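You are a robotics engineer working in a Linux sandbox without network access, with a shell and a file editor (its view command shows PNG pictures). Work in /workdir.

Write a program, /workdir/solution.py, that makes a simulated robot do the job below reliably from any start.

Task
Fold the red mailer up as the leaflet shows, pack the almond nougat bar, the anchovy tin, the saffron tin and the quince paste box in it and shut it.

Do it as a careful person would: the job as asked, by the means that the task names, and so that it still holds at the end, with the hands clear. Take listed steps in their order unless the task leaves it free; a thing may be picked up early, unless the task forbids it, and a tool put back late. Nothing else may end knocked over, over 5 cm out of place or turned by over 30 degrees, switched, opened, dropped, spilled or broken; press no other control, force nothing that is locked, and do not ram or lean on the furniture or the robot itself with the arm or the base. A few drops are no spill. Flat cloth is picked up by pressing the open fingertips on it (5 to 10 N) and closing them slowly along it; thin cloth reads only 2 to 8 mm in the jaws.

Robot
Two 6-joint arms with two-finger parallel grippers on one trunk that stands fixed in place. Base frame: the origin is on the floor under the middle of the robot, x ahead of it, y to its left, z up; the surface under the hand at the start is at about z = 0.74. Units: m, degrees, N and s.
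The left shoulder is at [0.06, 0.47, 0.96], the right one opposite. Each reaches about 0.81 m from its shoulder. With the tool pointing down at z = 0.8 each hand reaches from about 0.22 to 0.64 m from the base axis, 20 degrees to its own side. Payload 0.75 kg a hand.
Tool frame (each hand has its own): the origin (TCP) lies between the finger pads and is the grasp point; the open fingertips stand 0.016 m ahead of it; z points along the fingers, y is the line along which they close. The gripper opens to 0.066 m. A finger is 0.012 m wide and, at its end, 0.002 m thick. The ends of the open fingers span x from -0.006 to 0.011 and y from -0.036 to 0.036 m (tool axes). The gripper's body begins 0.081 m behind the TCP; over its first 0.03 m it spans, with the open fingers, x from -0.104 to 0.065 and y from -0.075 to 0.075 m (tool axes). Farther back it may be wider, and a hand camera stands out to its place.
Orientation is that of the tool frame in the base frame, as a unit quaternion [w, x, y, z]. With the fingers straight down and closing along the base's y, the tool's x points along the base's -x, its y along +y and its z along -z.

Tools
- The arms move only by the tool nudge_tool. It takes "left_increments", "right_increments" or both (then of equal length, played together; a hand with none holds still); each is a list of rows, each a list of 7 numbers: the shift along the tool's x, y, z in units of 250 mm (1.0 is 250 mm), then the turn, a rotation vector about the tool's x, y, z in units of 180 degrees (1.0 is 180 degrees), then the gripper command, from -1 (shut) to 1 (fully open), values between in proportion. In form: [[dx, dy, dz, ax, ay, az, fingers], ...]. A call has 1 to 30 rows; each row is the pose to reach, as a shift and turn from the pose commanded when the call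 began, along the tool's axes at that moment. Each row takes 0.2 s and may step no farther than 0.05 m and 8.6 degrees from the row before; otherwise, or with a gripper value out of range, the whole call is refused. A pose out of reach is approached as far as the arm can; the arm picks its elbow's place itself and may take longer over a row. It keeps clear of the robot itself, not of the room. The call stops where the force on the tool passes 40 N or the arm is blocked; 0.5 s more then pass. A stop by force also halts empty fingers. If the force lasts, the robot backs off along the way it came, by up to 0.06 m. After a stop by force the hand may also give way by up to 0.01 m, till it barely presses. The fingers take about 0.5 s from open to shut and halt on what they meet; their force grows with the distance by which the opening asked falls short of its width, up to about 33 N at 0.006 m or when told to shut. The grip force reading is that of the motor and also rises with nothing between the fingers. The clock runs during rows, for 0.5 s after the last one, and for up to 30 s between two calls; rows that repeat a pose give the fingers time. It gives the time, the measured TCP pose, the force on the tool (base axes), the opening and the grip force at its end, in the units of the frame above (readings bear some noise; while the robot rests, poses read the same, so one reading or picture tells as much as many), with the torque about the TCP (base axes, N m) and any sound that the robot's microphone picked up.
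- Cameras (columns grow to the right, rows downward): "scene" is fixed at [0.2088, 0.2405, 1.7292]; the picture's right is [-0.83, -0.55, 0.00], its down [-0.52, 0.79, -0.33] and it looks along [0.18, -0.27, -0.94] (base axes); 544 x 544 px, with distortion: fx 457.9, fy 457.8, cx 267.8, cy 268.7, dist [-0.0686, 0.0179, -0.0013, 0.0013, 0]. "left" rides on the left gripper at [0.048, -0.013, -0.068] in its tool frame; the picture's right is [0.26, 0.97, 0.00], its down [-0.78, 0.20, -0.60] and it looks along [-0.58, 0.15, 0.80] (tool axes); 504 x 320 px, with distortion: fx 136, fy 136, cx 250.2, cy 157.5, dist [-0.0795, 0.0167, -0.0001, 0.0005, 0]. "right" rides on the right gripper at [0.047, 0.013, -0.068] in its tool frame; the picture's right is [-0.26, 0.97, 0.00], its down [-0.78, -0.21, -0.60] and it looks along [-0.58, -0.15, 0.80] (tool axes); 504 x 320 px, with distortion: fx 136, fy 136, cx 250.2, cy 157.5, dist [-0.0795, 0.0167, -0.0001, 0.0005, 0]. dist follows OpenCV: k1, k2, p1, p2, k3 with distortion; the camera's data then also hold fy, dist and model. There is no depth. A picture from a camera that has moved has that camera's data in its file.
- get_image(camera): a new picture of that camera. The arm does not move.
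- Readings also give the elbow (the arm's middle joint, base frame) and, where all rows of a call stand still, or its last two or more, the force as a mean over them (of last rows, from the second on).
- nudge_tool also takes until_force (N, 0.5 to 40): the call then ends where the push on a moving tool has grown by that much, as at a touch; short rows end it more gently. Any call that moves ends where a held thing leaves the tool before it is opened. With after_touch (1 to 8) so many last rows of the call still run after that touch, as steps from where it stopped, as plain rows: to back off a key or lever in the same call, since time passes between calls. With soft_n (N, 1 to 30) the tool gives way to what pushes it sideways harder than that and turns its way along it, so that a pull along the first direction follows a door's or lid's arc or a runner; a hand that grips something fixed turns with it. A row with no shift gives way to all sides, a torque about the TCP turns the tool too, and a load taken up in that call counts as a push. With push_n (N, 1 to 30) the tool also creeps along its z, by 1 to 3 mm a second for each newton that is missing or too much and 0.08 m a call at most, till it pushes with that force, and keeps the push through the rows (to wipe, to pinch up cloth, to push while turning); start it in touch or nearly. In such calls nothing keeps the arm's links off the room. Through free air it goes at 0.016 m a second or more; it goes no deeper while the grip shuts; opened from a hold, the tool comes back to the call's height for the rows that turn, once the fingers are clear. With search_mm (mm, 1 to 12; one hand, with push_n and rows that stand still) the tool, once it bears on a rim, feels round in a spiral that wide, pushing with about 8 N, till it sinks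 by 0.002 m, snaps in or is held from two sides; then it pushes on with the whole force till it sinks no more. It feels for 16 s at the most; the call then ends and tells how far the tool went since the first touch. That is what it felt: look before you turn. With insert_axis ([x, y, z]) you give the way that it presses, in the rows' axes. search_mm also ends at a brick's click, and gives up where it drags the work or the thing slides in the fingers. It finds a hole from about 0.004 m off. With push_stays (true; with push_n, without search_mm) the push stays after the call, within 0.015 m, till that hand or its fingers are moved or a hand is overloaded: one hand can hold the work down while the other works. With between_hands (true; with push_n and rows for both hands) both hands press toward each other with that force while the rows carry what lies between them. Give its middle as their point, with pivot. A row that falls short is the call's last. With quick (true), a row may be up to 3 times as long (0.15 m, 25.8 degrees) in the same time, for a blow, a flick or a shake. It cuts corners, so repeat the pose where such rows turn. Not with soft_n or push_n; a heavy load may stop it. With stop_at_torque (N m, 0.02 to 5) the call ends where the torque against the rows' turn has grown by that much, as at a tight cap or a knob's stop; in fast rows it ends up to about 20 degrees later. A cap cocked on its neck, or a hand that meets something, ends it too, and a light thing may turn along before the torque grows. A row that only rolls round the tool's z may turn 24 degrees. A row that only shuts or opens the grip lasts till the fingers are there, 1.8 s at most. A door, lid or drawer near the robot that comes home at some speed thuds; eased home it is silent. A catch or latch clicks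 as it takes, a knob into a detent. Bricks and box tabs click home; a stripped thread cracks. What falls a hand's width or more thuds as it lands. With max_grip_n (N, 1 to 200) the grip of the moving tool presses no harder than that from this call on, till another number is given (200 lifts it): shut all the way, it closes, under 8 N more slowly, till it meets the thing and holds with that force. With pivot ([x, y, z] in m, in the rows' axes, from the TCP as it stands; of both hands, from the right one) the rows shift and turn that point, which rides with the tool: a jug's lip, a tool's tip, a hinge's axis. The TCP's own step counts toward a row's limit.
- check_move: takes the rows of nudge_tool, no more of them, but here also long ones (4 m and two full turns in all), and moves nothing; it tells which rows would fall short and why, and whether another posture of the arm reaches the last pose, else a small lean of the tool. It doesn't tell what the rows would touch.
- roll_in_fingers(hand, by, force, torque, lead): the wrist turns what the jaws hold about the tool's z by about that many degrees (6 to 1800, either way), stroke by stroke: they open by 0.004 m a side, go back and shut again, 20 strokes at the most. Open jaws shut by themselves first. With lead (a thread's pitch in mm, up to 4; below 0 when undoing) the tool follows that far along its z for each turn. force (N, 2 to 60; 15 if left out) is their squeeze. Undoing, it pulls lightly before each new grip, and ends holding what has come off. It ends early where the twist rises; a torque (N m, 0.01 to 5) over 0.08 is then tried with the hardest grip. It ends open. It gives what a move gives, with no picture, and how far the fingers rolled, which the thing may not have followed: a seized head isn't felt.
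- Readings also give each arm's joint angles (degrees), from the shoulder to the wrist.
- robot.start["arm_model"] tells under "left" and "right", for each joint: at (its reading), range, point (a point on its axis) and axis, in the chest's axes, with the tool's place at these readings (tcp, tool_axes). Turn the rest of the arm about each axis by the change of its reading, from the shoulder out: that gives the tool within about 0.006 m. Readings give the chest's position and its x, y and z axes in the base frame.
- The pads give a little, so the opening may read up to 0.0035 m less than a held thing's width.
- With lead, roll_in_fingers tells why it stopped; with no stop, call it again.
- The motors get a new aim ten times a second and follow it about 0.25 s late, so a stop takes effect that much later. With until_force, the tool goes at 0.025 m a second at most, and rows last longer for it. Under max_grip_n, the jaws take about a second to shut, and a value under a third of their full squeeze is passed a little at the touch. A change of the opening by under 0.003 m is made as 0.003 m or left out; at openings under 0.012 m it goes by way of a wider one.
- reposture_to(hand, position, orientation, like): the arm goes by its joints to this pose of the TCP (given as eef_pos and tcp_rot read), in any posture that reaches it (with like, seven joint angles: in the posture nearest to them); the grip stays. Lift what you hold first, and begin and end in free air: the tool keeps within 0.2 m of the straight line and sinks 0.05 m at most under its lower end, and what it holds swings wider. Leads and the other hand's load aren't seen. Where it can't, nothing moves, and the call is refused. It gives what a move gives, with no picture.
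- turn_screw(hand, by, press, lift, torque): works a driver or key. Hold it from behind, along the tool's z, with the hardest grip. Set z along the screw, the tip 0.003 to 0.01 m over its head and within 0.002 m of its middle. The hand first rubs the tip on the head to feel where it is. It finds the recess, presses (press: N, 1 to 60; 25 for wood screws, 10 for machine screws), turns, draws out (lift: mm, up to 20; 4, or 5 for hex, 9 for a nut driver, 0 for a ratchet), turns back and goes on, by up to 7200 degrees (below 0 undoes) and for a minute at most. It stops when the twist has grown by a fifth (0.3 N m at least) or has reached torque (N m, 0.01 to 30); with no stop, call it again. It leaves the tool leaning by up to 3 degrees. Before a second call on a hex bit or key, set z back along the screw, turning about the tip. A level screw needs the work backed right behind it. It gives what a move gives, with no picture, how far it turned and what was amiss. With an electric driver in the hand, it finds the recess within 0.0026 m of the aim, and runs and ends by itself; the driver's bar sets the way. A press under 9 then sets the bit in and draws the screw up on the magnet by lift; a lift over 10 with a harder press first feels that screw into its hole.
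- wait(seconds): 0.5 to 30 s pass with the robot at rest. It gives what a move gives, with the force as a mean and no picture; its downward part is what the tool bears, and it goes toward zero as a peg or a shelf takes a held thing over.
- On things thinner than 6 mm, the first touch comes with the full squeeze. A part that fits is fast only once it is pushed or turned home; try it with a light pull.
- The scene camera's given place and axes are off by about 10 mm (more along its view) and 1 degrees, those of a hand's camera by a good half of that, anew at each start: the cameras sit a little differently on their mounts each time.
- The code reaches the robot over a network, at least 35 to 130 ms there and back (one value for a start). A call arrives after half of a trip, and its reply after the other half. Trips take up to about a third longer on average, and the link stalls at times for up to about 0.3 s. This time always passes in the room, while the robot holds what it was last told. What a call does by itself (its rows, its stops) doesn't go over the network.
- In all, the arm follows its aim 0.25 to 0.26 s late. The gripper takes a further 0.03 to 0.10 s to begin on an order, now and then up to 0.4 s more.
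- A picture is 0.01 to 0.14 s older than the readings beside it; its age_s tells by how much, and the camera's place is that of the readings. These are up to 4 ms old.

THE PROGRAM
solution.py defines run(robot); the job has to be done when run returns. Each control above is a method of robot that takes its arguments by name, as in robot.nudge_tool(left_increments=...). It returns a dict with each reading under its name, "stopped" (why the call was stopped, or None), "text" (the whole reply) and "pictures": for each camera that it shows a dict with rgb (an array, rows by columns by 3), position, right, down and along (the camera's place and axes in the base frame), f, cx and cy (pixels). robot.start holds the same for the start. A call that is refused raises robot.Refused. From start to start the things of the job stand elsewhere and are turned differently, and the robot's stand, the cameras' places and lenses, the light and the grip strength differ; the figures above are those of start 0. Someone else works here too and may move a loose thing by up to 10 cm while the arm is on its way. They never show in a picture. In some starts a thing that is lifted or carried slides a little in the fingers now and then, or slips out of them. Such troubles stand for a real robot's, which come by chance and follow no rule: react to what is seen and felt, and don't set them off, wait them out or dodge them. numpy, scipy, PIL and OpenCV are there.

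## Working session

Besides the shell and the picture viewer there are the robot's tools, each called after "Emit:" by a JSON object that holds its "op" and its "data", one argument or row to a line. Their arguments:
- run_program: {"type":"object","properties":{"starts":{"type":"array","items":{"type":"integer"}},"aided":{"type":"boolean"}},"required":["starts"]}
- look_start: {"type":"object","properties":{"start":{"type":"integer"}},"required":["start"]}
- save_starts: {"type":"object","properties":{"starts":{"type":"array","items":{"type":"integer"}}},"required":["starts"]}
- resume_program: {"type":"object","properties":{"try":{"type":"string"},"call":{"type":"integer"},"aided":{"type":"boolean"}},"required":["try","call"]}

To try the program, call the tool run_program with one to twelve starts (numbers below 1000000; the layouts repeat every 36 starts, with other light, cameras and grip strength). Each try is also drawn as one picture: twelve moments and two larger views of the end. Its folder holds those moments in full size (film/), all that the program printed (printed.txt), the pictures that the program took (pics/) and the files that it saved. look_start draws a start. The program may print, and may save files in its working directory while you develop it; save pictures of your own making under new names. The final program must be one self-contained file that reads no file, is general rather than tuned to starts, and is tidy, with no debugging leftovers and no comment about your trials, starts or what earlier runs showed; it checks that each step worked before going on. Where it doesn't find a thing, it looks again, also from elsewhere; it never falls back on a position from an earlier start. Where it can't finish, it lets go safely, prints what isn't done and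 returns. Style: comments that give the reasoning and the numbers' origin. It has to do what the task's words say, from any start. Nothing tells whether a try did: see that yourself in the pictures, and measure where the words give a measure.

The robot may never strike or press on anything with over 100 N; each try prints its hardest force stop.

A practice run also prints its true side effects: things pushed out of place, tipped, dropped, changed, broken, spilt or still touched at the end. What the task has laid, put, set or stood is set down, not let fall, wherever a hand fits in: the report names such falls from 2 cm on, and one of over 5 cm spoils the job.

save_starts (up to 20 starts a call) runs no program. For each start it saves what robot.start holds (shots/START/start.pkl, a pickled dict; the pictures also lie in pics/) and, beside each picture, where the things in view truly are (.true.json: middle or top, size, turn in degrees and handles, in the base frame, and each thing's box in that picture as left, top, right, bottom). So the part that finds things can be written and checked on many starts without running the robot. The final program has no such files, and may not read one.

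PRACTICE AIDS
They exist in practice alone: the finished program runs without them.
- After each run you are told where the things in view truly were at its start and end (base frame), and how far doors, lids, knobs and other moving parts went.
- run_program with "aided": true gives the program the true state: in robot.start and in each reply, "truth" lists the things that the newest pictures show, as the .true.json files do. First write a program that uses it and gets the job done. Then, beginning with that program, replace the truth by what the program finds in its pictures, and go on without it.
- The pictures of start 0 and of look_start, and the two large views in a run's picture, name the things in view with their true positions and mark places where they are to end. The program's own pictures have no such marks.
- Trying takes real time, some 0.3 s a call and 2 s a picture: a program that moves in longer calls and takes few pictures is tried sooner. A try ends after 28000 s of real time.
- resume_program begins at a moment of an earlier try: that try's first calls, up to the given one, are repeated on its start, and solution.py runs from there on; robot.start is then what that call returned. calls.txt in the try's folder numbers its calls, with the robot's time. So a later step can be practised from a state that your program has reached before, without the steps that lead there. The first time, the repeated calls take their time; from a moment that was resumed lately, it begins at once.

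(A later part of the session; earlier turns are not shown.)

```bash
cd /workdir && cat p/10_math.py p/20_arm.py p/30_move.py
```

```text
import cv2
import numpy as np
from scipy import ndimage

TABLE = 0.74        # height of the table top (m), from the task sheet
CARD = 0.0026       # thickness of the mailer's board
MM = 0.001
X, Y, Z = np.eye(3)


class Failed(Exception):
    """A step that could not be made to work."""


def vec(*parts):
    return np.array(parts, float)


def unit(v):
    return np.asarray(v, float) / np.linalg.norm(v)


def rotation(v):
    """Matrix of a rotation vector (radians)."""
    return cv2.Rodrigues(np.asarray(v, float))[0]


def rotvec(R):
    return cv2.Rodrigues(np.ascontiguousarray(R))[0].ravel()


def about(axis, degrees):
    return rotation(unit(axis) * np.radians(degrees))


def squared_up(R):
    """The rotation nearest to a matrix of rounded readings."""
    u, _, v = np.linalg.svd(R)
    return u @ v


def from_quat(q):
    w, v = q[0], np.asarray(q[1:], float)
    return rotation(unit(v) * 2 * np.arctan2(np.linalg.norm(v), w))


def to_quat(R):
    v = rotvec(R)
    half = np.linalg.norm(v) / 2
    return [float(np.cos(half)), *map(float, unit(v) * np.sin(half))]


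def tool_frame(fingers, closing):
    """Tool orientation from the way the fingers point and (roughly) the line they close along."""
    z = unit(fingers)
    y = unit(closing - z * (z @ closing))
    return np.column_stack([np.cross(y, z), y, z])


def cosd(a):
    return np.cos(np.radians(a))


def sind(a):
    return np.sin(np.radians(a))


# ---------------------------------------------------------------- arms

JOINTS = [0, 1, 3, 4, 5, 6]     # the readings list a seventh joint that never turns
TIP = vec(0.0025, 0, 0.016)     # middle of the shut fingertips, tool axes
STIFFNESS = vec(50, 230, 200, 70, 37, 10)   # N m per radian, estimated from how far the joints give


class Arm:
    """Kinematics of one arm, and the errors of its readings.

    `errors` holds the 6 joints' zero offsets, the shift (3) and tilt (2) of the arm's foot,
    and the shift (3) and turn (3) of the hand camera on its mount."""

    def __init__(self, start, name):
        model, chest = start["arm_model"][name], np.array(start["chest position"])
        self.name = name
        self.zero = np.radians(np.array(model["at"])[JOINTS])
        self.limits = np.radians(np.array(model["range"])[JOINTS])
        self.points = np.array(model["point"])[JOINTS] + chest
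        self.axes = np.array([unit(model["axis"][i]) for i in JOINTS])
        self.tcp = np.array(model["tcp"]) + chest
        self.tool = squared_up(np.array(model["tool_axes"]).T)
        self.shoulder = self.points[1]
        self.errors = np.zeros(17)
        self.aim = self.joints(start)       # the readings that the arm is meant to have
        self.way = np.zeros(6)              # which way each joint last turned, -1 to 1
        self.commanded = self.read(start)   # the pose that nudge_tool's rows start from
        self.fingers = 1.0
        (p, R), view = self.commanded, View(start["pictures"][name])
        self.mount = R.T @ (view.eye - p), R.T @ view.R

    def read(self, reply):
        return np.array(reply[self.name + "_eef_pos"]), from_quat(reply[self.name + "_tcp_rot"])

    def chain(self, q):
        """TCP position and orientation, and a point and the axis of each joint."""
        R, t, points, axes = np.eye(3), np.zeros(3), [], []
        for point, axis, angle in zip(self.points, self.axes, q - self.zero):
            points.append(R @ point + t)
            axes.append(R @ axis)
            R = R @ rotation(axis * angle)
            t = points[-1] - R @ point
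        return R @ self.tcp + t, R @ self.tool, np.array(points), np.array(axes)

    def solve(self, p, R, q):
        """Joint angles near q that give this pose, or None."""
        for _ in range(80):
            at, turned, points, axes = self.chain(q)
            miss = np.r_[p - at, 0.3 * rotvec(R @ turned.T)]
            if np.linalg.norm(miss) < 2e-5:
                return q
            J = np.vstack([np.cross(axes, at - points).T, 0.3 * axes.T])
            step = J.T @ np.linalg.solve(J @ J.T + 1e-6 * np.eye(6), miss)
            q = q + step * min(1, 0.3 / np.abs(step).max())
        return None

    def joints(self, reply):
        """Joint angles, refined by the TCP reading, which has more digits."""
        q = np.radians(np.array(reply[self.name + "_joint angles"])[JOINTS])
        refined = self.solve(*self.read(reply), q)
        return q if refined is None else refined

    def pose(self, q, errors=None):
        """True TCP pose at these joint readings."""
        e = self.errors if errors is None else errors
        (p, R), tilt = self.chain(q + e[:6])[:2], rotation(vec(*e[9:11], 0))
        return self.points[0] + tilt @ (p - self.points[0]) + e[6:9], tilt @ R

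    def camera(self, q, errors=None):
        """True place and axes of the hand camera at these joint readings."""
        e = self.errors if errors is None else errors
        p, R = self.pose(q, e)
        return p + R @ (self.mount[0] + e[11:14]), R @ rotation(e[14:]) @ self.mount[1]

    def reach(self, p, R, q):
        """Joint readings near q at which the TCP truly has this pose, or None."""
        e, untilt = self.errors, rotation(-vec(*self.errors[9:11], 0))
        q = self.solve(self.points[0] + untilt @ (p - e[6:9] - self.points[0]), untilt @ R, q + e[:6])
        if q is None:
            return None
        q = q - e[:6]
        return q if ((q > self.limits[:, 0] + 0.03) & (q < self.limits[:, 1] - 0.02)).all() else None

    def command(self, q, way):
        """What to ask of the joints so that they come to rest at q, turning that way.

        They trail by their friction, which grows with the load, and droop under the links'
        weight. The figures are a fit to readings of free moves."""
        p, R, points, axes = self.chain(q)
        links = ((points[1] + points[2]) / 2, 7.8, 1), ((points[2] + points[4]) / 2, 10.8, 2), (p - 0.12 * R[:, 2], 9.8, 5)
        load = np.array([sum(-weight * np.cross(axes[i], middle - points[i])[2] for middle, weight, last in links if i <= last)
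                         for i in range(6)])
        friction = vec(0.26, 0.09, 0.31, 0.12, 0.08, 0.31) + vec(0, 0.07, 0.02, 0, 0.1, 0) * np.abs(load)
        return q + np.radians(way * friction - vec(0, 0.13, 0.12, 0.5, 0.4, 0) * load)

    def pressing(self, p, R, force, point=TIP):
        """The pose to aim for so that the soft joints press with this force (N) at the pose given."""
        q = self.reach(p, R, self.aim)
        if q is None:
            raise Failed(f"the {self.name} hand can't reach {p.round(3)}")
        at, turned, points, axes = self.chain(q)
        return self.pose(q + np.cross(axes, at + turned @ point - points) @ force / STIFFNESS)

    def posture(self, p, R, flipped=False):
        """Joint readings for this true pose with the elbow up, or None.

        Flipped, the forearm is rolled over, which shifts the wrist's range of roll by half a turn."""
        wrist = p - 0.2 * R[:, 2] - self.shoulder
        q = np.radians(vec(0, 20, 90, 0, 60, 0))
        _, seed, points, axes = self.chain(q)
        ahead, rolls = points[4] - self.shoulder, np.sign(axes[5] @ seed[:, 2])
        q[0] = axes[0, 2] * (np.arctan2(wrist[1], wrist[0]) - np.arctan2(ahead[1], ahead[0]))
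        turn = self.chain(q)[1].T @ R
        q[5] = rolls * np.arctan2(turn[1, 0] - turn[0, 1], turn[0, 0] + turn[1, 1])
        q = self.solve(p, R, q)
        if q is None:
            return None
        if q[4] > 0 if flipped else q[4] < 0 and np.cos(q[3]) < 0:
            q = q * vec(1, 1, 1, 1, -1, 1) + vec(0, 0, 0, np.pi, 0, np.pi)
        return self.reach(p, R, (q + np.pi) % (2 * np.pi) - np.pi)

    def natural(self, p, tilt, roll=0.0, lean=0.0):
        """Orientation with the fingers tilted away from the shoulder, as reaches farthest."""
        out = unit((p - self.shoulder) * vec(1, 1, 0))
        side = np.cross(Z, out)
        return about(out, lean) @ tool_frame(out * sind(tilt) - Z * cosd(tilt), side) @ about(Z, roll)


class Mover:
    """Moves the hands through true poses, making up for the errors of the readings and for
    the joints' friction."""

    def __init__(self, robot):
        self.robot, self.reply = robot, robot.start
        self.left, self.right = Arm(robot.start, "left"), Arm(robot.start, "right")

    def where(self, arm):
        """True TCP pose, from the last readings."""
        return arm.pose(arm.joints(self.reply))

    def take_over(self, arm):
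        """Have the robot go by its joints to the arm's aim, which also makes the commanded pose known."""
        p, R = arm.commanded = arm.chain(arm.command(arm.aim, 0))[:2]
        self.reply = self.robot.reposture_to(hand=arm.name, position=[float(v) for v in p], orientation=to_quat(R),
                                             like=[float(v) for v in np.insert(np.degrees(arm.aim), 2, 0)])

    def go(self, paths, step=0.04, turn=7.5, hold=1, **options):
        """Play way points (position, orientation, fingers; None keeps) for one hand or both.

        Returns False if the robot stopped on the way."""
        now = {arm: (*arm.pose(arm.aim), arm.fingers) for arm in paths}
        rows = {arm: [] for arm in paths}
        state = {arm: (arm.aim, arm.way) for arm in paths}
        for i in range(max(map(len, paths.values()))):
            goal = {arm: [old if new is None else new for old, new in zip(now[arm], path[min(i, len(path) - 1)])]
                    for arm, path in paths.items()}
            swing = {arm: rotvec(now[arm][1].T @ goal[arm][1]) for arm in paths}
            count = int(np.ceil(max(0.5, *(max(np.linalg.norm(goal[arm][0] - now[arm][0]) / step,
                                               np.degrees(np.linalg.norm(swing[arm])) / turn) for arm in paths))))
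            for arm in paths:
                (p, R, _), (q, way) = now[arm], state[arm]
                for part in np.arange(1, count + 1) / count:
                    at = p + (goal[arm][0] - p) * part
                    new = arm.reach(at, R @ rotation(swing[arm] * part), q)
                    if new is None:
                        raise Failed(f"the {arm.name} hand can't reach {at.round(3)}")
                    q, way = new, np.clip(way + (new - q) / np.radians(0.08), -1, 1)
                    rows[arm].append((arm.command(q, way), goal[arm][2]))
                state[arm] = q, way
            now = goal
        for arm in paths:
            arm.aim, arm.way = state[arm]
        return self.play({arm: part + part[-1:] * hold for arm, part in rows.items()}, **options)

    def travel(self, goals, flipped=False):
        """Turn the joints evenly to a pose for each hand: for long ways through free air."""
        ends = {arm: arm.posture(p, R, flipped) for arm, (p, R, _) in goals.items()}
        for arm, q in ends.items():
            if q is None:
                raise Failed(f"the {arm.name} hand can't reach {goals[arm][0].round(3)}")
            if q[4] * arm.aim[4] < 0:   # rows can't lead through a straight wrist
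                arm.aim, arm.way = q, np.zeros(6)
                self.take_over(arm)
        count = 1 + int(max((np.abs(q - arm.aim) / np.radians(vec(5, 5, 6, 7, 7, 7.5))).max() for arm, q in ends.items()))
        rows = {}
        for arm, q in ends.items():
            arm.way = np.clip(arm.way + (q - arm.aim) / np.radians(0.08), -1, 1)
            fingers = arm.fingers if goals[arm][2] is None else goals[arm][2]
            rows[arm] = [(arm.command(arm.aim + (q - arm.aim) * min(1, i / count), arm.way), fingers)
                         for i in range(1, count + 2)]
            arm.aim = q
        return self.play(rows)

    def play(self, rows, **options):
        """Send rows of (joint command, fingers), split up to keep within nudge_tool's limits."""
        poses = {arm: [] for arm in rows}
        last = {arm: arm.commanded for arm in rows}
        for i in range(len(next(iter(rows.values())))):
            new = {arm: arm.chain(rows[arm][i][0])[:2] for arm in rows}
            swing = {arm: rotvec(last[arm][1].T @ new[arm][1]) for arm in rows}
            count = 1 + int(max(max(np.linalg.norm(new[arm][0] - last[arm][0]) / 0.049,
                                    np.degrees(np.linalg.norm(swing[arm])) / 8.5) for arm in rows))
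            for arm in rows:
                p, R = last[arm]
                poses[arm] += [(p + (new[arm][0] - p) * part, R @ rotation(swing[arm] * part), rows[arm][i][1])
                               for part in np.arange(1, count + 1) / count]
            last = new
        while any(poses.values()):
            # A row's turn is a rotation vector from the call's start, so it has to stay under 180 degrees.
            count = 30
            while any(np.trace(arm.commanded[1].T @ R) < -0.85 for arm in rows for _, R, _ in poses[arm][:count]):
                count -= 1
            increments = {}
            for arm in rows:
                (p0, R0), sent, poses[arm] = arm.commanded, poses[arm][:count], poses[arm][count:]
                increments[arm.name + "_increments"] = [
                    [float(v) for v in (*R0.T @ (p - p0) / 0.25, *rotvec(R0.T @ R) / np.pi, fingers)]
                    for p, R, fingers in sent]
                arm.commanded, arm.fingers = sent[-1][:2], sent[-1][2]
            self.reply = self.robot.nudge_tool(**increments, **options)
            if self.reply["stopped"] or "out of reach" in self.reply["text"]:
                for arm in rows:    # the robot now holds the pose where it stands
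                    arm.commanded, arm.aim, arm.way = arm.read(self.reply), arm.joints(self.reply), np.zeros(6)
                return False
        return True
```

```bash
cd /workdir && cat p/40_mailer.py p/50_view.py
```

```text
# ---------------------------------------------------------------- the mailer's shape
# Mailer axes: origin under the middle of its floor, x toward the lid, y left, z up.
# Outlines and creases are in mm, measured on the flat blank.

def mirrored(half):
    return half + [(x, -y) for x, y in half[::-1]]


def blank():
    """name: (parent, a point of the crease, direction from the crease into the panel, outline)"""
    panels = {
        "floor": (None, (0, 0), (1, 0), mirrored([(-59, 94.9), (-59, 98.3), (59, 98.3), (59, 94.9)])),
        "front": ("floor", (-59, 0), (-1, 0), mirrored([(-106.5, 3), (-109, 7.5), (-113, 10), (-116.2, 10.5),
                                                        (-116.2, 94.9), (-59, 94.9)])),
        "back": ("floor", (59, 0), (1, 0), mirrored([(59, 94.9), (116.2, 94.9), (117, 87.1)])),
        "lid": ("back", (117, 0), (1, 0), mirrored([(117, 87.1), (231, 87.1), (231.6, 81.7)])),
        "tuck": ("lid", (231.6, 0), (1, 0), mirrored([(231.6, 81.7), (265, 81.7), (272, 80.3), (277.5, 76.5),
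                                                      (281.4, 70.6), (282.8, 63.7)])),
    }
    ear = [(61, 94.9), (61, 146), (65, 149.7), (97.8, 149.7), (111, 126), (114, 94.9)]
    wing = [(119, 87.1), (124.5, 102.5), (135.3, 115.7), (150.5, 127), (167.4, 135.8), (207, 135.8), (223, 87.1)]
    for side, s in (("left", 1), ("right", -1)):
        for name, parent, crease, outline in (
                ("front ear", "front", 94.9, [(-x, y) for x, y in ear]),
                ("back ear", "back", 94.9, ear),
                ("wing", "lid", 87.1, wing),
                ("outer", "floor", 98.3, [(-59, 98.3), (-59, 156.3), (59, 156.3), (59, 98.3)]),
                ("rim", side + " outer", 156.3, [(-55.5, 156.3), (-55.3, 163), (55.3, 163), (55.5, 156.3)]),
                ("inner", side + " rim", 163, [(-55.3, 163), (-53.6, 218.7), (53.6, 218.7), (55.3, 163)])):
            panels[f"{side} {name}"] = parent, (0, s * crease), (0, s), [(x, s * y) for x, y in outline]
    return panels


PANELS = blank()
NAMES = list(PANELS)
GRID, GRID_ORIGIN = 0.25, vec(-125, -230)   # mm: cell and corner of the map of the blank


def panel_map():
    """Which panel (its number + 1) lies at each cell of the flat blank."""
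    cells = np.zeros((1680, 1840), np.uint8)
    fill = lambda outline, value: cv2.fillPoly(
        cells, [np.round((np.array(outline) - GRID_ORIGIN)[:, ::-1] / GRID * 16).astype(np.int32)], value, shift=4)
    for i, name in enumerate(NAMES):
        fill(PANELS[name][3], i + 1)
    for sx in (1, -1):
        for sy in (1, -1):      # the slots that the tabs click into
            fill([(sx * x, sy * y) for x, y in ((18.5, 88.9), (18.5, 93.7), (43, 93.7), (43, 88.9))], 0)
    return cells


PANEL_MAP = panel_map()


def panel_at(flat):
    cell = np.round((flat[..., :2] / MM - GRID_ORIGIN) / GRID).clip(0, vec(*PANEL_MAP.shape) - 1).astype(int)
    return PANEL_MAP[cell[..., 0], cell[..., 1]].astype(int) - 1


def edge_samples():
    """Points every 4 mm along the panels' outlines, their directions, and their panels."""
    points, directions, owners = [], [], []
    for i, name in enumerate(NAMES):
        outline = np.array([(x, y, 0) for x, y in PANELS[name][3]]) * MM
        for a, b in zip(outline, np.roll(outline, -1, 0)):
            count = int(np.linalg.norm(b - a) / (4 * MM))
            for part in (np.arange(count) + 0.5) / max(count, 1):
                point = a + (b - a) * part
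                beside = panel_at(point + np.outer([1, -1], np.cross(unit(b - a), Z)) * 0.6 * MM)
                if beside.max() == i or beside.min() < 0:   # a crease is sampled once only
                    points.append(point)
                    directions.append(unit(b - a))
                    owners.append(i)
    return np.array(points), np.array(directions), np.array(owners)


EDGE_POINTS, EDGE_DIRECTIONS, EDGE_OWNERS = edge_samples()
CORNERS = np.array([(x, y, 0) for name in NAMES for x, y in PANELS[name][3]]) * MM
CORNER_OWNERS = np.array([i for i, name in enumerate(NAMES) for _ in PANELS[name][3]])
CORNER_ENDS = np.cumsum(np.bincount(CORNER_OWNERS))


def carries(crease, panel):
    return panel is not None and (panel == crease or carries(crease, PANELS[panel][0]))


CARRIES = np.array([[carries(crease, panel) for crease in NAMES] for panel in NAMES])


class Mailer:
    """Where the mailer lies and how far each crease is folded (degrees, 0 is flat)."""

    def __init__(self, x, y, yaw):
        self.place = vec(x, y, yaw)
        self.folds = dict.fromkeys(NAMES[1:], 0.0)

    def copy(self, **folds):
        other = Mailer(*self.place)
        other.folds = {**self.folds, **folds}
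        return other

    @property
    def axes(self):
        return about(Z, self.place[2])

    def point(self, x, y, z):
        """Base-frame position of a point given in mailer axes (mm)."""
        return vec(*self.place[:2], TABLE) + self.axes @ vec(x, y, z) * MM

    def frames(self):
        """For each panel: rotation and shift from the flat blank to the base frame, and its crease."""
        out = {"floor": (self.axes, self.point(0, 0, CARD / MM / 2), self.point(0, 0, 0), Z)}
        for name in NAMES[1:]:
            parent, on, into, _ = PANELS[name]
            R, t = out[parent][:2]
            on, axis = vec(*on, 0) * MM, vec(into[1], -into[0], 0)
            turned = R @ rotation(axis * np.radians(self.folds[name]))
            out[name] = turned, t + R @ on - turned @ on, t + R @ on, R @ axis
        return [np.array(part) for part in zip(*out.values())]

    def corners(self):
        turns, shifts = self.frames()[:2]
        return np.einsum("nij,nj->ni", turns[CORNER_OWNERS], CORNERS) + shifts[CORNER_OWNERS]

    def on_panel(self, name, flat, R):
        """Base-frame position and orientation of a pose given on the flat blank (mm)."""
        turn, shift = (part[NAMES.index(name)] for part in self.frames()[:2])
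        return turn @ vec(*flat) * MM + shift, turn @ R

    def cast(self, eye, rays):
        """What rays meet: 1 for a red face, 0 for a brown cut edge or nothing; and how far off."""
        red, depth = np.zeros(rays.shape[:-1]), np.full(rays.shape[:-1], np.inf)
        for i, (R, t) in enumerate(zip(*self.frames()[:2])):
            start, along = (eye - t) @ R, rays @ R
            slope = np.where(np.abs(along[..., 2]) < 1e-6, 1e-6, along[..., 2])
            for face, level in ((0, -1), (0, 0), (1, 1)):
                far = (level * np.sign(start[2]) * CARD / 2 - start[2]) / slope
                hit = (panel_at(start + along * far[..., None]) == i) & (far > 0) & (far < depth + face * 0.5 * MM)
                red[hit], depth[hit] = face, far[hit]
        return red, depth


# ---------------------------------------------------------------- seeing the mailer

class View:
    """A picture and the pose of its camera (R: columns right, down, along; eye: its place)."""

    def __init__(self, picture):
        self.rgb = picture["rgb"]
        self.R = squared_up(np.column_stack([picture["right"], picture["down"], picture["along"]]))
        self.eye = np.array(picture["position"], float)
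        self.lens = np.array([[picture["f"], 0, picture["cx"]], [0, picture["fy"], picture["cy"]], [0, 0, 1]])
        self.dist = np.array(picture["dist"], float)
        colour = cv2.GaussianBlur(self.rgb.astype(np.float32), (0, 0), 0.6) + 6
        r, g, b = np.moveaxis(colour, -1, 0)
        # Wood, greys and white have green halfway between red and blue; the board has far less.
        red = 3 * (r - 2 * g + b) / (r + g + b)
        bright = colour.max(-1)
        board = red[(red > 0.3) & (bright > 70)]
        self.red = np.clip(red / (np.median(board) if len(board) > 200 else 0.6), 0, 1)
        self.dark = (bright < 48) | ((bright < 85) & (self.red < 0.6) & (r - b < 0.25 * r))     # the grippers
        grey = np.ptp(colour, axis=-1) < 0.12 * bright                                          # the arms
        votes = np.where(self.dark | grey, -0.05, np.clip(2 * self.red - 1, -1, 1)).astype(np.float32)
        self.votes = cv2.resize(votes, None, fx=0.5, fy=0.5, interpolation=cv2.INTER_AREA)
        self.votes /= max(np.maximum(self.votes, 0).sum(), 1500)

    def project(self, points):
        local = (points - self.eye) @ self.R
        x, y = np.moveaxis(local[..., :2] / np.maximum(local[..., 2:], 1e-3), -1, 0)
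        k1, k2, p1, p2, _ = self.dist
        r2 = x * x + y * y
        radial = 1 + k1 * r2 + k2 * r2 * r2
        bent = np.stack([x * radial + 2 * p1 * x * y + p2 * (r2 + 2 * x * x),
                         y * radial + 2 * p2 * x * y + p1 * (r2 + 2 * y * y)], -1)
        return bent * self.lens.diagonal()[:2] + self.lens[:2, 2]

    def rays(self, pixels):
        flat = cv2.undistortPointsIter(pixels.reshape(-1, 1, 2).astype(float), self.lens, self.dist, None, None,
                                       (cv2.TERM_CRITERIA_COUNT, 12, 0)).reshape(pixels.shape)
        rays = np.concatenate([flat, np.ones_like(flat[..., :1])], -1) @ self.R.T
        return rays / np.linalg.norm(rays, axis=-1, keepdims=True)

    def inside(self, pixels, margin=0):
        return ((pixels >= margin) & (pixels <= vec(*self.red.shape[::-1]) - 1 - margin)).all(-1)

    def sample(self, image, pixels):
        return ndimage.map_coordinates(image.astype(np.float32), [pixels[..., 1], pixels[..., 0]], order=1, mode="nearest")

    def shift(self, twist):
        self.eye, self.R = self.eye + twist[:3], rotation(twist[3:]) @ self.R

    def overlap(self, corners):
        """How much red, less other things, lies within the outlines of these panels; in units of the red in view."""
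        mask = np.zeros(self.votes.shape, np.uint8)
        local = (corners - self.eye) @ self.R
        # The lens model holds only within the picture, so far-off corners are drawn in to its border.
        local[:, 2] = np.maximum(local[:, 2], np.linalg.norm(local[:, :2], axis=1) / 2.6)
        pixels = np.round(((self.project(local @ self.R.T + self.eye) + 0.5) / 2 - 0.5) * 16).astype(np.int32)
        for outline in np.split(pixels, CORNER_ENDS[:-1]):
            cv2.fillPoly(mask, [outline], 1, shift=4)
        return cv2.mean(self.votes, mask)[0] * cv2.countNonZero(mask)

    def match(self, mailer, reach):
        """Look for the mailer's edges up to `reach` pixels from where the model has them.

        Across each edge the model's profile of redness is slid along the picture's. Gives, for
        the edges that should show, their panel, whether they were found, by how many pixels
        they are off, their place, and how their picture moves as that place does."""
        turns, shifts = mailer.frames()[:2]
        points = np.einsum("nij,nj->ni", turns[EDGE_OWNERS], EDGE_POINTS) + shifts[EDGE_OWNERS]
        pixels = self.project(points)
        keep = self.inside(pixels, 4) & ((points - self.eye) @ self.R[:, 2] > 0.02)
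        points, pixels, owners = points[keep], pixels[keep], EDGE_OWNERS[keep]
        if not keep.any():
            return owners, np.zeros(0, bool), np.zeros(0), points, points
        moves = np.stack([self.project(points + axis * 1e-4) - pixels for axis in (X, Y, Z)], -1) / 1e-4
        along = np.einsum("nij,njk,nk->ni", moves, turns[owners], EDGE_DIRECTIONS[keep])
        across = along[:, ::-1] * vec(1, -1) / (np.linalg.norm(along, axis=1, keepdims=True) + 1e-9)
        line = lambda half: pixels[:, None] + across[:, None] * np.arange(-half, half + 0.01, 0.25)[:, None]
        red, depth = mailer.cast(self.eye, self.rays(line(4.5)))
        open_view = depth[:, 16:21].max(1) > np.linalg.norm(points - self.eye, axis=1) - 6 * MM
        profile = ndimage.gaussian_filter1d(red, 3.6, axis=1, mode="nearest")
        slide = lambda image: np.lib.stride_tricks.sliding_window_view(self.sample(image, line(4.5 + reach)), 37, axis=1)
        cost = ((slide(self.red) - profile[:, None]) ** 2).mean(-1) / (profile.var(1, keepdims=True) + 0.004)
        offsets = np.linspace(-reach, reach, cost.shape[1])
        hidden = slide(self.dark).mean(-1) > 0.12
        best = (cost + hidden * 9 + 0.15 * (offsets / reach) ** 2).argmin(1).clip(1, len(offsets) - 2)
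        before, least, after = (cost[np.arange(len(best)), best + i] for i in (-1, 0, 1))
        off = offsets[best] + (0.125 * (before - after) / np.maximum(before - 2 * least + after, 1e-6)).clip(-0.25, 0.25)
        found = (least < 0.55) & (least <= np.minimum(before, after) + 0.01) & ~hidden[np.arange(len(best)), best]
        shows = open_view & (np.ptp(profile, axis=1) > 0.45) & (found | ~hidden[:, len(offsets) // 2])
        return [part[shows] for part in (owners, found, off, points, np.einsum("ni,nij->nj", across, moves))]


def fit_outline(mailer, views, place_spread, fold_spreads):
    """Coarse fit: try steps of shrinking size, and keep those that lay the model over more red."""
    spreads = np.r_[place_spread, list(fold_spreads.values())]
    start = np.r_[mailer.place, [mailer.folds[name] for name in fold_spreads]]

    def score(x):
        values = start + x * spreads
        mailer.place = values[:3]
        mailer.folds.update(zip(fold_spreads, values[3:]))
        corners = mailer.corners()
        return sum(view.overlap(corners) for view in views) - 0.002 * x @ x

    x, random = np.zeros(len(start)), np.random.default_rng(0)
    best = score(x)
    for size in np.geomspace(1, 0.08, 10):
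        for step in np.vstack([np.eye(len(x)), random.normal(size=(len(x), len(x))) / np.sqrt(len(x))]) * size:
            for sign in (1, -1):
                while (tried := score(x + sign * step)) > best:
                    x, best = x + sign * step, tried
    return score(x)


def fit(mailer, views, place_spread, fold_spreads, reaches=(8, 5, 3, 2)):
    """Move the model and the cameras so that its edges meet those in the pictures.

    place_spread (m, m, degrees), fold_spreads (degrees by crease) and each view's `spread`
    (m, radians) say how far each may be off beforehand. Returns, by panel, how many edge
    points should show and how many were met, and the information matrix of the unknowns."""
    free = [NAMES.index(name) for name in fold_spreads]
    spreads = np.r_[place_spread, list(fold_spreads.values()), np.concatenate([np.repeat(v.spread, 3) for v in views])]
    moved = np.zeros(len(spreads))
    for reach in reaches:
        _, _, pivots, axes = mailer.frames()
        rows, misses, shown, met = [], [], np.zeros(len(NAMES)), np.zeros(len(NAMES))
        for i, view in enumerate(views):
            owners, found, off, points, gains = view.match(mailer, reach)
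            np.add.at(shown, owners, 1)
            np.add.at(met, owners[found & (np.abs(off) < 1.5)], 1)
            owners, off, points, gains = owners[found], off[found], points[found], gains[found]
            J = np.zeros((len(off), len(spreads)))
            J[:, :2] = gains[:, :2]
            for column, crease in enumerate([0] + free, 2):
                J[:, column] = (np.cross(axes[crease], points - pivots[crease]) * gains).sum(1) \
                    * CARRIES[owners, crease] * np.pi / 180
            first = 3 + len(free) + 6 * i
            J[:, first:first + 6] = -np.c_[gains, np.cross(points - view.eye, gains)]
            rows.append(J * spreads)
            misses.append(off)
        J, miss, step = np.vstack(rows), np.concatenate(misses), np.zeros(len(spreads))
        for scale in np.geomspace(reach, max(0.5, reach / 6), 8):
            # Neighbouring points err together, so each counts as no better than a pixel.
            weights = 1 / (1 + ((miss - J @ step) / scale) ** 2) ** 2 / max(1, reach / 3) ** 2
            information = J.T @ (J * weights[:, None]) + np.eye(len(spreads))
            step = np.linalg.solve(information, J.T @ (miss * weights) - moved)
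        moved += step
        step = step * spreads
        mailer.place += step[:3]
        for name, change in zip(fold_spreads, step[3:]):
            mailer.folds[name] += change
        for view, twist in zip(views, step[3 + len(free):].reshape(-1, 6)):
            view.shift(twist)
    return dict(zip(NAMES, shown)), dict(zip(NAMES, met)), information / np.outer(spreads + 1e-12, spreads + 1e-12)
```

```bash
cd /workdir && cat p/60_watch.py p/70_fold.py
```

```text
class Watcher(Mover):
    """Keeps track of the mailer, and learns the arms' and cameras' errors from pictures of it."""

    def __init__(self, robot):
        super().__init__(robot)
        self.mailer = None
        self.scene = None       # place and axes of the scene camera, once fitted

    def view(self, arm=None):
        """A new picture from a hand, or from the scene camera."""
        name = arm.name if arm else "scene"
        view = View(self.robot.get_image(camera=name)["pictures"][name])
        if arm:
            view.eye, view.R = arm.camera(arm.joints(self.reply))
        elif self.scene:
            view.eye, view.R = self.scene
        view.spread = (0.0007, 0.003) if arm else (0.001, 0.002)
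        return view

    def park(self, *arms):
        """Hands high and to their own sides, where they hide little."""
        places = {arm: vec(0.30, np.sign(arm.shoulder[1]) * 0.42, 1.0) for arm in arms}
        self.travel({arm: (p, arm.natural(p, 0), 1) for arm, p in places.items()})

    def find_blank(self, views):
        """Rough place of the flat blank: slide its shape over the red seen on the table's plane."""
        cell = 0.005
        xs, ys = np.arange(0, 0.85, cell), np.arange(-0.5, 0.75, cell)
        plane = np.stack([*np.meshgrid(xs, ys, indexing="ij"), np.full((len(xs), len(ys)), TABLE)], -1)
        votes = np.zeros(plane.shape[:2], np.float32)
        for view in views:
            pixels = view.project(plane)
            seen = view.inside(pixels) & ((plane - view.eye) @ view.R[:, 2] > 0.05)
            votes += seen * (1 - view.sample(view.dark, pixels)) * (view.sample(view.red, pixels) - 0.3)
        span = np.arange(-60, 61) * cell
        around = np.stack([*np.meshgrid(span, span, indexing="ij"), np.zeros((121, 121))], -1)
        best = 0, None
        for yaw in range(-45, 46, 3):
            shape = (panel_at(around @ about(Z, yaw)) >= 0).astype(np.float32)
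            score = cv2.filter2D(votes, -1, shape * 2 - cv2.dilate(shape, np.ones((9, 9))), borderType=cv2.BORDER_CONSTANT)
            i, j = np.unravel_index(score.argmax(), score.shape)
            best = max(best, (score[i, j] / shape.sum(), Mailer(xs[i], ys[j], yaw)), key=lambda pair: pair[0])
        return best[1] if best[0] > 0.2 else None

    def calibrate(self):
        """Picture the flat blank from varied postures, and fit each arm's errors to what is seen."""
        # Each shot: place over the blank (m), and the tool's tilt, roll and lean (degrees).
        shots = {self.left: [(-0.02, 0, 0.20, 0, -40, 0), (-0.02, 0.10, 0.12, 10, 0, 20), (0, -0.08, 0.12, 20, -70, 0),
                             (0, 0, 0.14, 10, -90, -30), (0.03, 0.16, 0.10, -10, 10, -35), (0.06, 0.08, 0.11, -20, 90, 0),
                             (0.04, 0.10, 0.10, 0, 130, 25), (0, 0, 0.07, 0, 0, 0)],
                 self.right: [(0, -0.20, 0.20, 15, 0, 0), (0, -0.22, 0.12, 15, -120, 0), (0.03, -0.20, 0.10, 10, -40, 25),
                              (0.04, -0.25, 0.15, 5, 20, -25), (0.04, -0.16, 0.12, 20, 80, 0), (0, -0.14, 0.13, 25, 150, 0),
                              (0, -0.10, 0.08, 20, 0, 0)]}
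        seen = []
        for arm, poses in shots.items():
            for x, y, z, tilt, roll, lean in poses:
                p = vec(max(self.mailer.place[0] + x, 0.3), self.mailer.place[1] + y, TABLE + z)
                self.travel({arm: (p, self.reachable(arm, p, tilt, roll, lean), 1)})
                view = self.view(arm)
                view.spread = 0.02, 0.06
                shown, met, information = fit(self.mailer, [view], (0, 0, 0), {}, (22, 15, 9, 5, 3, 2, 2))
                if sum(met.values()) > max(80, 0.45 * sum(shown.values())):
                    spread = np.linalg.inv(information[3:, 3:]) + np.diag([0.0005 ** 2] * 3 + [0.0015 ** 2] * 3)
                    seen.append((arm, arm.joints(self.reply), view, np.linalg.cholesky(np.linalg.inv(spread)).T))
                    misfit = self.fit_errors(seen)
            self.park(arm)
        return len(seen) >= 12 and misfit < 2.5

    def fit_errors(self, seen):
        """Fit the arms' errors and the blank's place to the camera poses found. Returns the misfit."""
        arms, middle = (self.left, self.right), self.mailer.point(0, 0, 0)
        # Joints read up to some degrees wrong, and the cameras sit up to a centimetre off.
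        spreads = np.r_[0.02, 0.02, 0.05, np.tile(np.repeat([0.02, 0.04, 0.002, 0.005, 0.008, 0.012], [3, 3, 3, 2, 3, 3]), 2)]

        def moved(view, x):
            turn = rotation(Z * x[2])
            return middle + vec(*x[:2], 0) + turn @ (view.eye - middle), turn @ view.R

        def misses(x):
            parts = [x / spreads]
            for arm, q, view, weights in seen:
                (eye, R), (true_eye, true_R) = arm.camera(q, x[3:].reshape(2, -1)[arms.index(arm)]), moved(view, x)
                parts.append(weights @ np.r_[eye - true_eye, rotvec(R @ true_R.T)])
            return np.concatenate(parts)

        x = np.r_[0, 0, 0, self.left.errors, self.right.errors]
        for _ in range(2):
            miss = misses(x)
            J = np.column_stack([misses(x + step) - miss for step in np.eye(len(x)) * 1e-4]) / 1e-4
            x = x - np.linalg.lstsq(J, miss, rcond=None)[0]
        misfit = np.mean(misses(x)[len(x):] ** 2)
        self.left.errors, self.right.errors = x[3:].reshape(2, -1)
        self.mailer.place += vec(*x[:2], np.degrees(x[2]))
        for _, _, view, _ in seen:
            view.eye, view.R = moved(view, x)
        return misfit

    def reachable(self, arm, p, tilt, roll=0.0, lean=0.0, point=np.zeros(3)):
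        """The natural orientation, tilted further if the tool's `point` can't reach p otherwise."""
        for more in range(0, 61, 4):
            R = arm.natural(p, tilt + more, roll, lean)
            q = arm.posture(p - R @ point - Z * 0.01, R)
            if q is not None and q[1] < arm.limits[1, 1] - 0.07:
                return R
        raise Failed(f"the {arm.name} hand can't reach {p.round(3)}")

    def settle_in(self):
        """Find the blank and calibrate on it; again if it has been moved meanwhile."""
        self.take_over(self.left)
        self.take_over(self.right)
        views = [View(picture) for picture in self.robot.start["pictures"].values()]
        for _ in range(3):
            self.mailer = self.find_blank(views)
            self.park(self.right) if self.mailer else self.park(self.left, self.right)
            if self.mailer and self.calibrate():
                view = self.view()
                view.spread = 0.012, 0.018
                fit(self.mailer, [view], (0, 0, 0), {}, (14, 8, 5, 3, 2, 2))
                self.scene = view.eye, view.R
                return
            self.left.errors, self.right.errors = np.zeros((2, 17))
            views = [self.view(), self.view(self.left), self.view(self.right)]
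        raise Failed("the flat mailer wasn't found")

    def look(self, arms, folds=None, moved=0.005):
        """Update the mailer from new pictures (None among `arms` is the scene camera).

        `folds` and `moved` tell how far creases (degrees) and the place (m) may be from the model's."""
        folds = {**{name: 3 for name, angle in self.mailer.folds.items() if abs(angle) > 3}, **(folds or {})}
        self.views = [self.view(arm) for arm in arms]
        fit_outline(self.mailer, self.views, (moved, moved, moved * 400), folds)
        self.shown, self.met, _ = fit(self.mailer, self.views, (0.004, 0.004, 2), {name: max(3, spread / 2) for name, spread in folds.items()},
                                      (9, 6, 4, 2, 2))


# ---------------------------------------------------------------- folding

HALF_OPEN = 0.033


def pad(side, opening=2 * HALF_OPEN):
    """The end of one finger's pad, in tool axes."""
    return TIP + Y * side * opening / 2


class Job(Watcher):

    def at(self, place, R, point, fingers=None):
        """Way point that puts the tool's `point` at `place` (mm), with both place and R in mailer axes."""
        R = self.mailer.axes @ R
        return self.mailer.point(*place) - R @ point, R, fingers

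    def felt(self, arm, point):
        """Where the tool's `point` is, in mailer axes (mm)."""
        p, R = self.where(arm)
        return self.mailer.axes.T @ (p + R @ point - self.mailer.point(0, 0, 0)) / MM

    def rise(self, arm, height=0.13, fingers=None):
        p, R = arm.pose(arm.aim)
        self.go({arm: [(vec(*p[:2], max(p[2], TABLE + height)), R, fingers)]})

    def hold_down(self, arm, x, y, fingers=1, force=9, tilt=0, roll=0):
        """Press the fingertips on the board, so that it can't slide while the other hand works."""
        corner = TIP + X * 0.005 * cosd(roll)
        spot = self.mailer.point(x, y, CARD / MM)
        R = self.reachable(arm, spot, tilt, roll, point=corner)
        p = spot - R @ corner
        self.travel({arm: (p + Z * 0.09, R, fingers)})
        self.go({arm: [(p + Z * 0.012, R, None)]}, hold=0)
        self.go({arm: [(p + Z * 0.001, R, None), (*arm.pressing(p, R, -Z * force), None)]}, step=0.004)

    def let_up(self, arm):
        p, R = self.where(arm)
        self.go({arm: [(p + Z * 0.008, R, None)]}, step=0.006, hold=0)
        self.rise(arm)

    def peel(self, arm, edge, inward, radius, side, top=60, force=5):
        """Lift a flat flap: push a fingertip against its cut edge, and carry that up by friction."""
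        R, point = tool_frame(inward * sind(18) - Z * cosd(18), -side * inward), pad(side)
        at = lambda ahead, z: self.at(edge + inward * ahead + Z * z, R, point, 1)
        height = lambda: self.felt(arm, point)[2]
        # The edge is only 2.6 mm high, so the table is felt for first, and then met again lightly:
        # a fingertip that presses on it sticks.
        self.go({arm: [at(-5, 14)]}, hold=0)
        self.go({arm: [at(-4, 6), at(-4, -0.8)]}, step=0.005)
        table = height()
        self.go({arm: [at(-4, 10)]}, hold=0)
        self.go({arm: [at(-4, table + 2.5)]}, step=0.004)
        low = 2 * table + 2.9 - height()
        self.go({arm: [at(-4, low)]}, step=0.002)
        # Pushing with the waist joint alone leaves the height as it is.
        way = unit(np.cross(Z, at(0, 0)[0] - arm.shoulder))
        way *= np.sign(way @ self.mailer.axes @ inward)
        pushing = lambda ahead, z, push: (*arm.pressing(*at(ahead, z)[:2], push, point), 1)
        for _ in range(3):
            self.go({arm: [pushing(-4, low, way * (force + 1))]}, step=0.003)
            tip(self, arm, point, f'pushed table {table:.1f}')
            if (self.felt(arm, point) - edge) @ inward > -1.2:
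                break
            low += 0.4
        self.go({arm: [pushing(radius * (1 - cosd(a)), table + radius * sind(a), force * (way * cosd(a) - Z * sind(a) / 2))
                       for a in range(4, top + 1, 4)]}, step=0.003)
        self.go({arm: [at(-8, radius * sind(top) + 12)]}, step=0.015, hold=0)

    def fold_wall(self, wall, place):
        """Clamp a wall's raised left ear and turn the wall over, while the table bears the floor."""
        arm, ear, s = self.left, f"left {wall} ear", 1 if wall == "back" else -1
        start, grip = self.mailer.place.copy(), tool_frame(-Y * cosd(25) - X * s * sind(25), -Z * s)

        def holding(angle, fingers=-1.0, carried=0.0, press=0.0):
            mailer = self.mailer.copy(**{wall: angle, ear: np.interp(angle, (0, 30, 60, 90, 120, 150, 170), (52, 48, 35, 0, -33, -45, -50))})
            mailer.place = start + (place - start) * carried
            p, R = mailer.on_panel(ear, (s * 87, 112, -1.3 * (fingers > -1)), grip)
            p = p - R @ pad(s, HALF_OPEN * (1 + fingers)) + Z * 0.003 * sind(angle) ** 2
            return (*arm.pressing(p, R, -Z * press, -TIP), fingers) if press else (p, R, fingers)

        p, R, _ = holding(0, 0.3)
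        out = self.mailer.axes @ Y
        self.travel({arm: (p + out * 0.05 + Z * 0.14, R, 0.3)}, flipped=True)
        self.go({arm: [(p + out * 0.055 - Z * 0.005, R, None)]}, hold=0)
        self.go({arm: [(p + out * 0.02 - Z * 0.005, R, None), (p, R, None)]}, step=0.012, hold=0)
        self.go({arm: [holding(0, fingers) for fingers in (0, -0.3, -0.6, -0.9, -1)]}, hold=2)
        print('width', self.reply['left_grip_width'])
        if self.holder:
            self.let_up(self.right)
            self.park(self.right)
        self.go({arm: [holding(a, carried=np.clip((a - 40) / 50, 0, 1)) for a in range(10, 121, 10)]}, hold=0)
        self.go({arm: [holding(a, carried=1, press=(a - 120) * 0.35) for a in range(130, 171, 10)]})
        peek(self, 'left','scene'); print(self.reply['left_grip_width'], self.reply['left_wrist_force'])
        self.go({arm: [holding(a, carried=1) for a in range(160, 109, -10)]}, hold=0)
        self.mailer.place = place.copy()
        p, R, _ = holding(110, carried=1)
        self.go({arm: [(p, R, -0.7), (p, R, -0.4), (p - R[:, 2] * 0.06, R, None), (p - R[:, 2] * 0.06 + Z * 0.1, R, 1)]}, step=0.015)
        self.mailer.folds.update({wall: 82, ear: -15})
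        self.look([arm, None], {wall: 10, ear: 20}, 0.02)

    def fold_ear(self, wall, ear):
        """Sweep an ear round with the shut fingertips, far enough that it springs back to about square."""
        arm, s = self.left, 1 if wall == "back" else -1
        R = self.mailer.axes @ tool_frame(vec(0.3, -0.85, -1), Y)
        def behind(angle, up=0.0):
            p = self.mailer.copy(**{ear: angle}).on_panel(ear, (s * 84, 135, -7), R)[0]
            return p - R @ TIP + Z * up, R, -1
        first = self.mailer.folds[ear] - 35
        p = behind(first)[0]
        self.travel({arm: (p - R[:, 2] * 0.07 + Z * 0.04, R, -1)})
        self.go({arm: [(p - R[:, 2] * 0.05, R, None), behind(first)]}, step=0.02, hold=0)
        self.go({arm: [behind(a) for a in np.linspace(first, 150, 14)]})
        peek(self, 'left')
        self.go({arm: [behind(a) for a in (130, 110, 90, 70)] + [behind(60, 0.04), (behind(60, 0.10)[0] + self.mailer.axes @ Y * 0.05, R, 1)]})
        self.mailer.folds[ear] = 75
        self.look([arm], {ear: 20})
```

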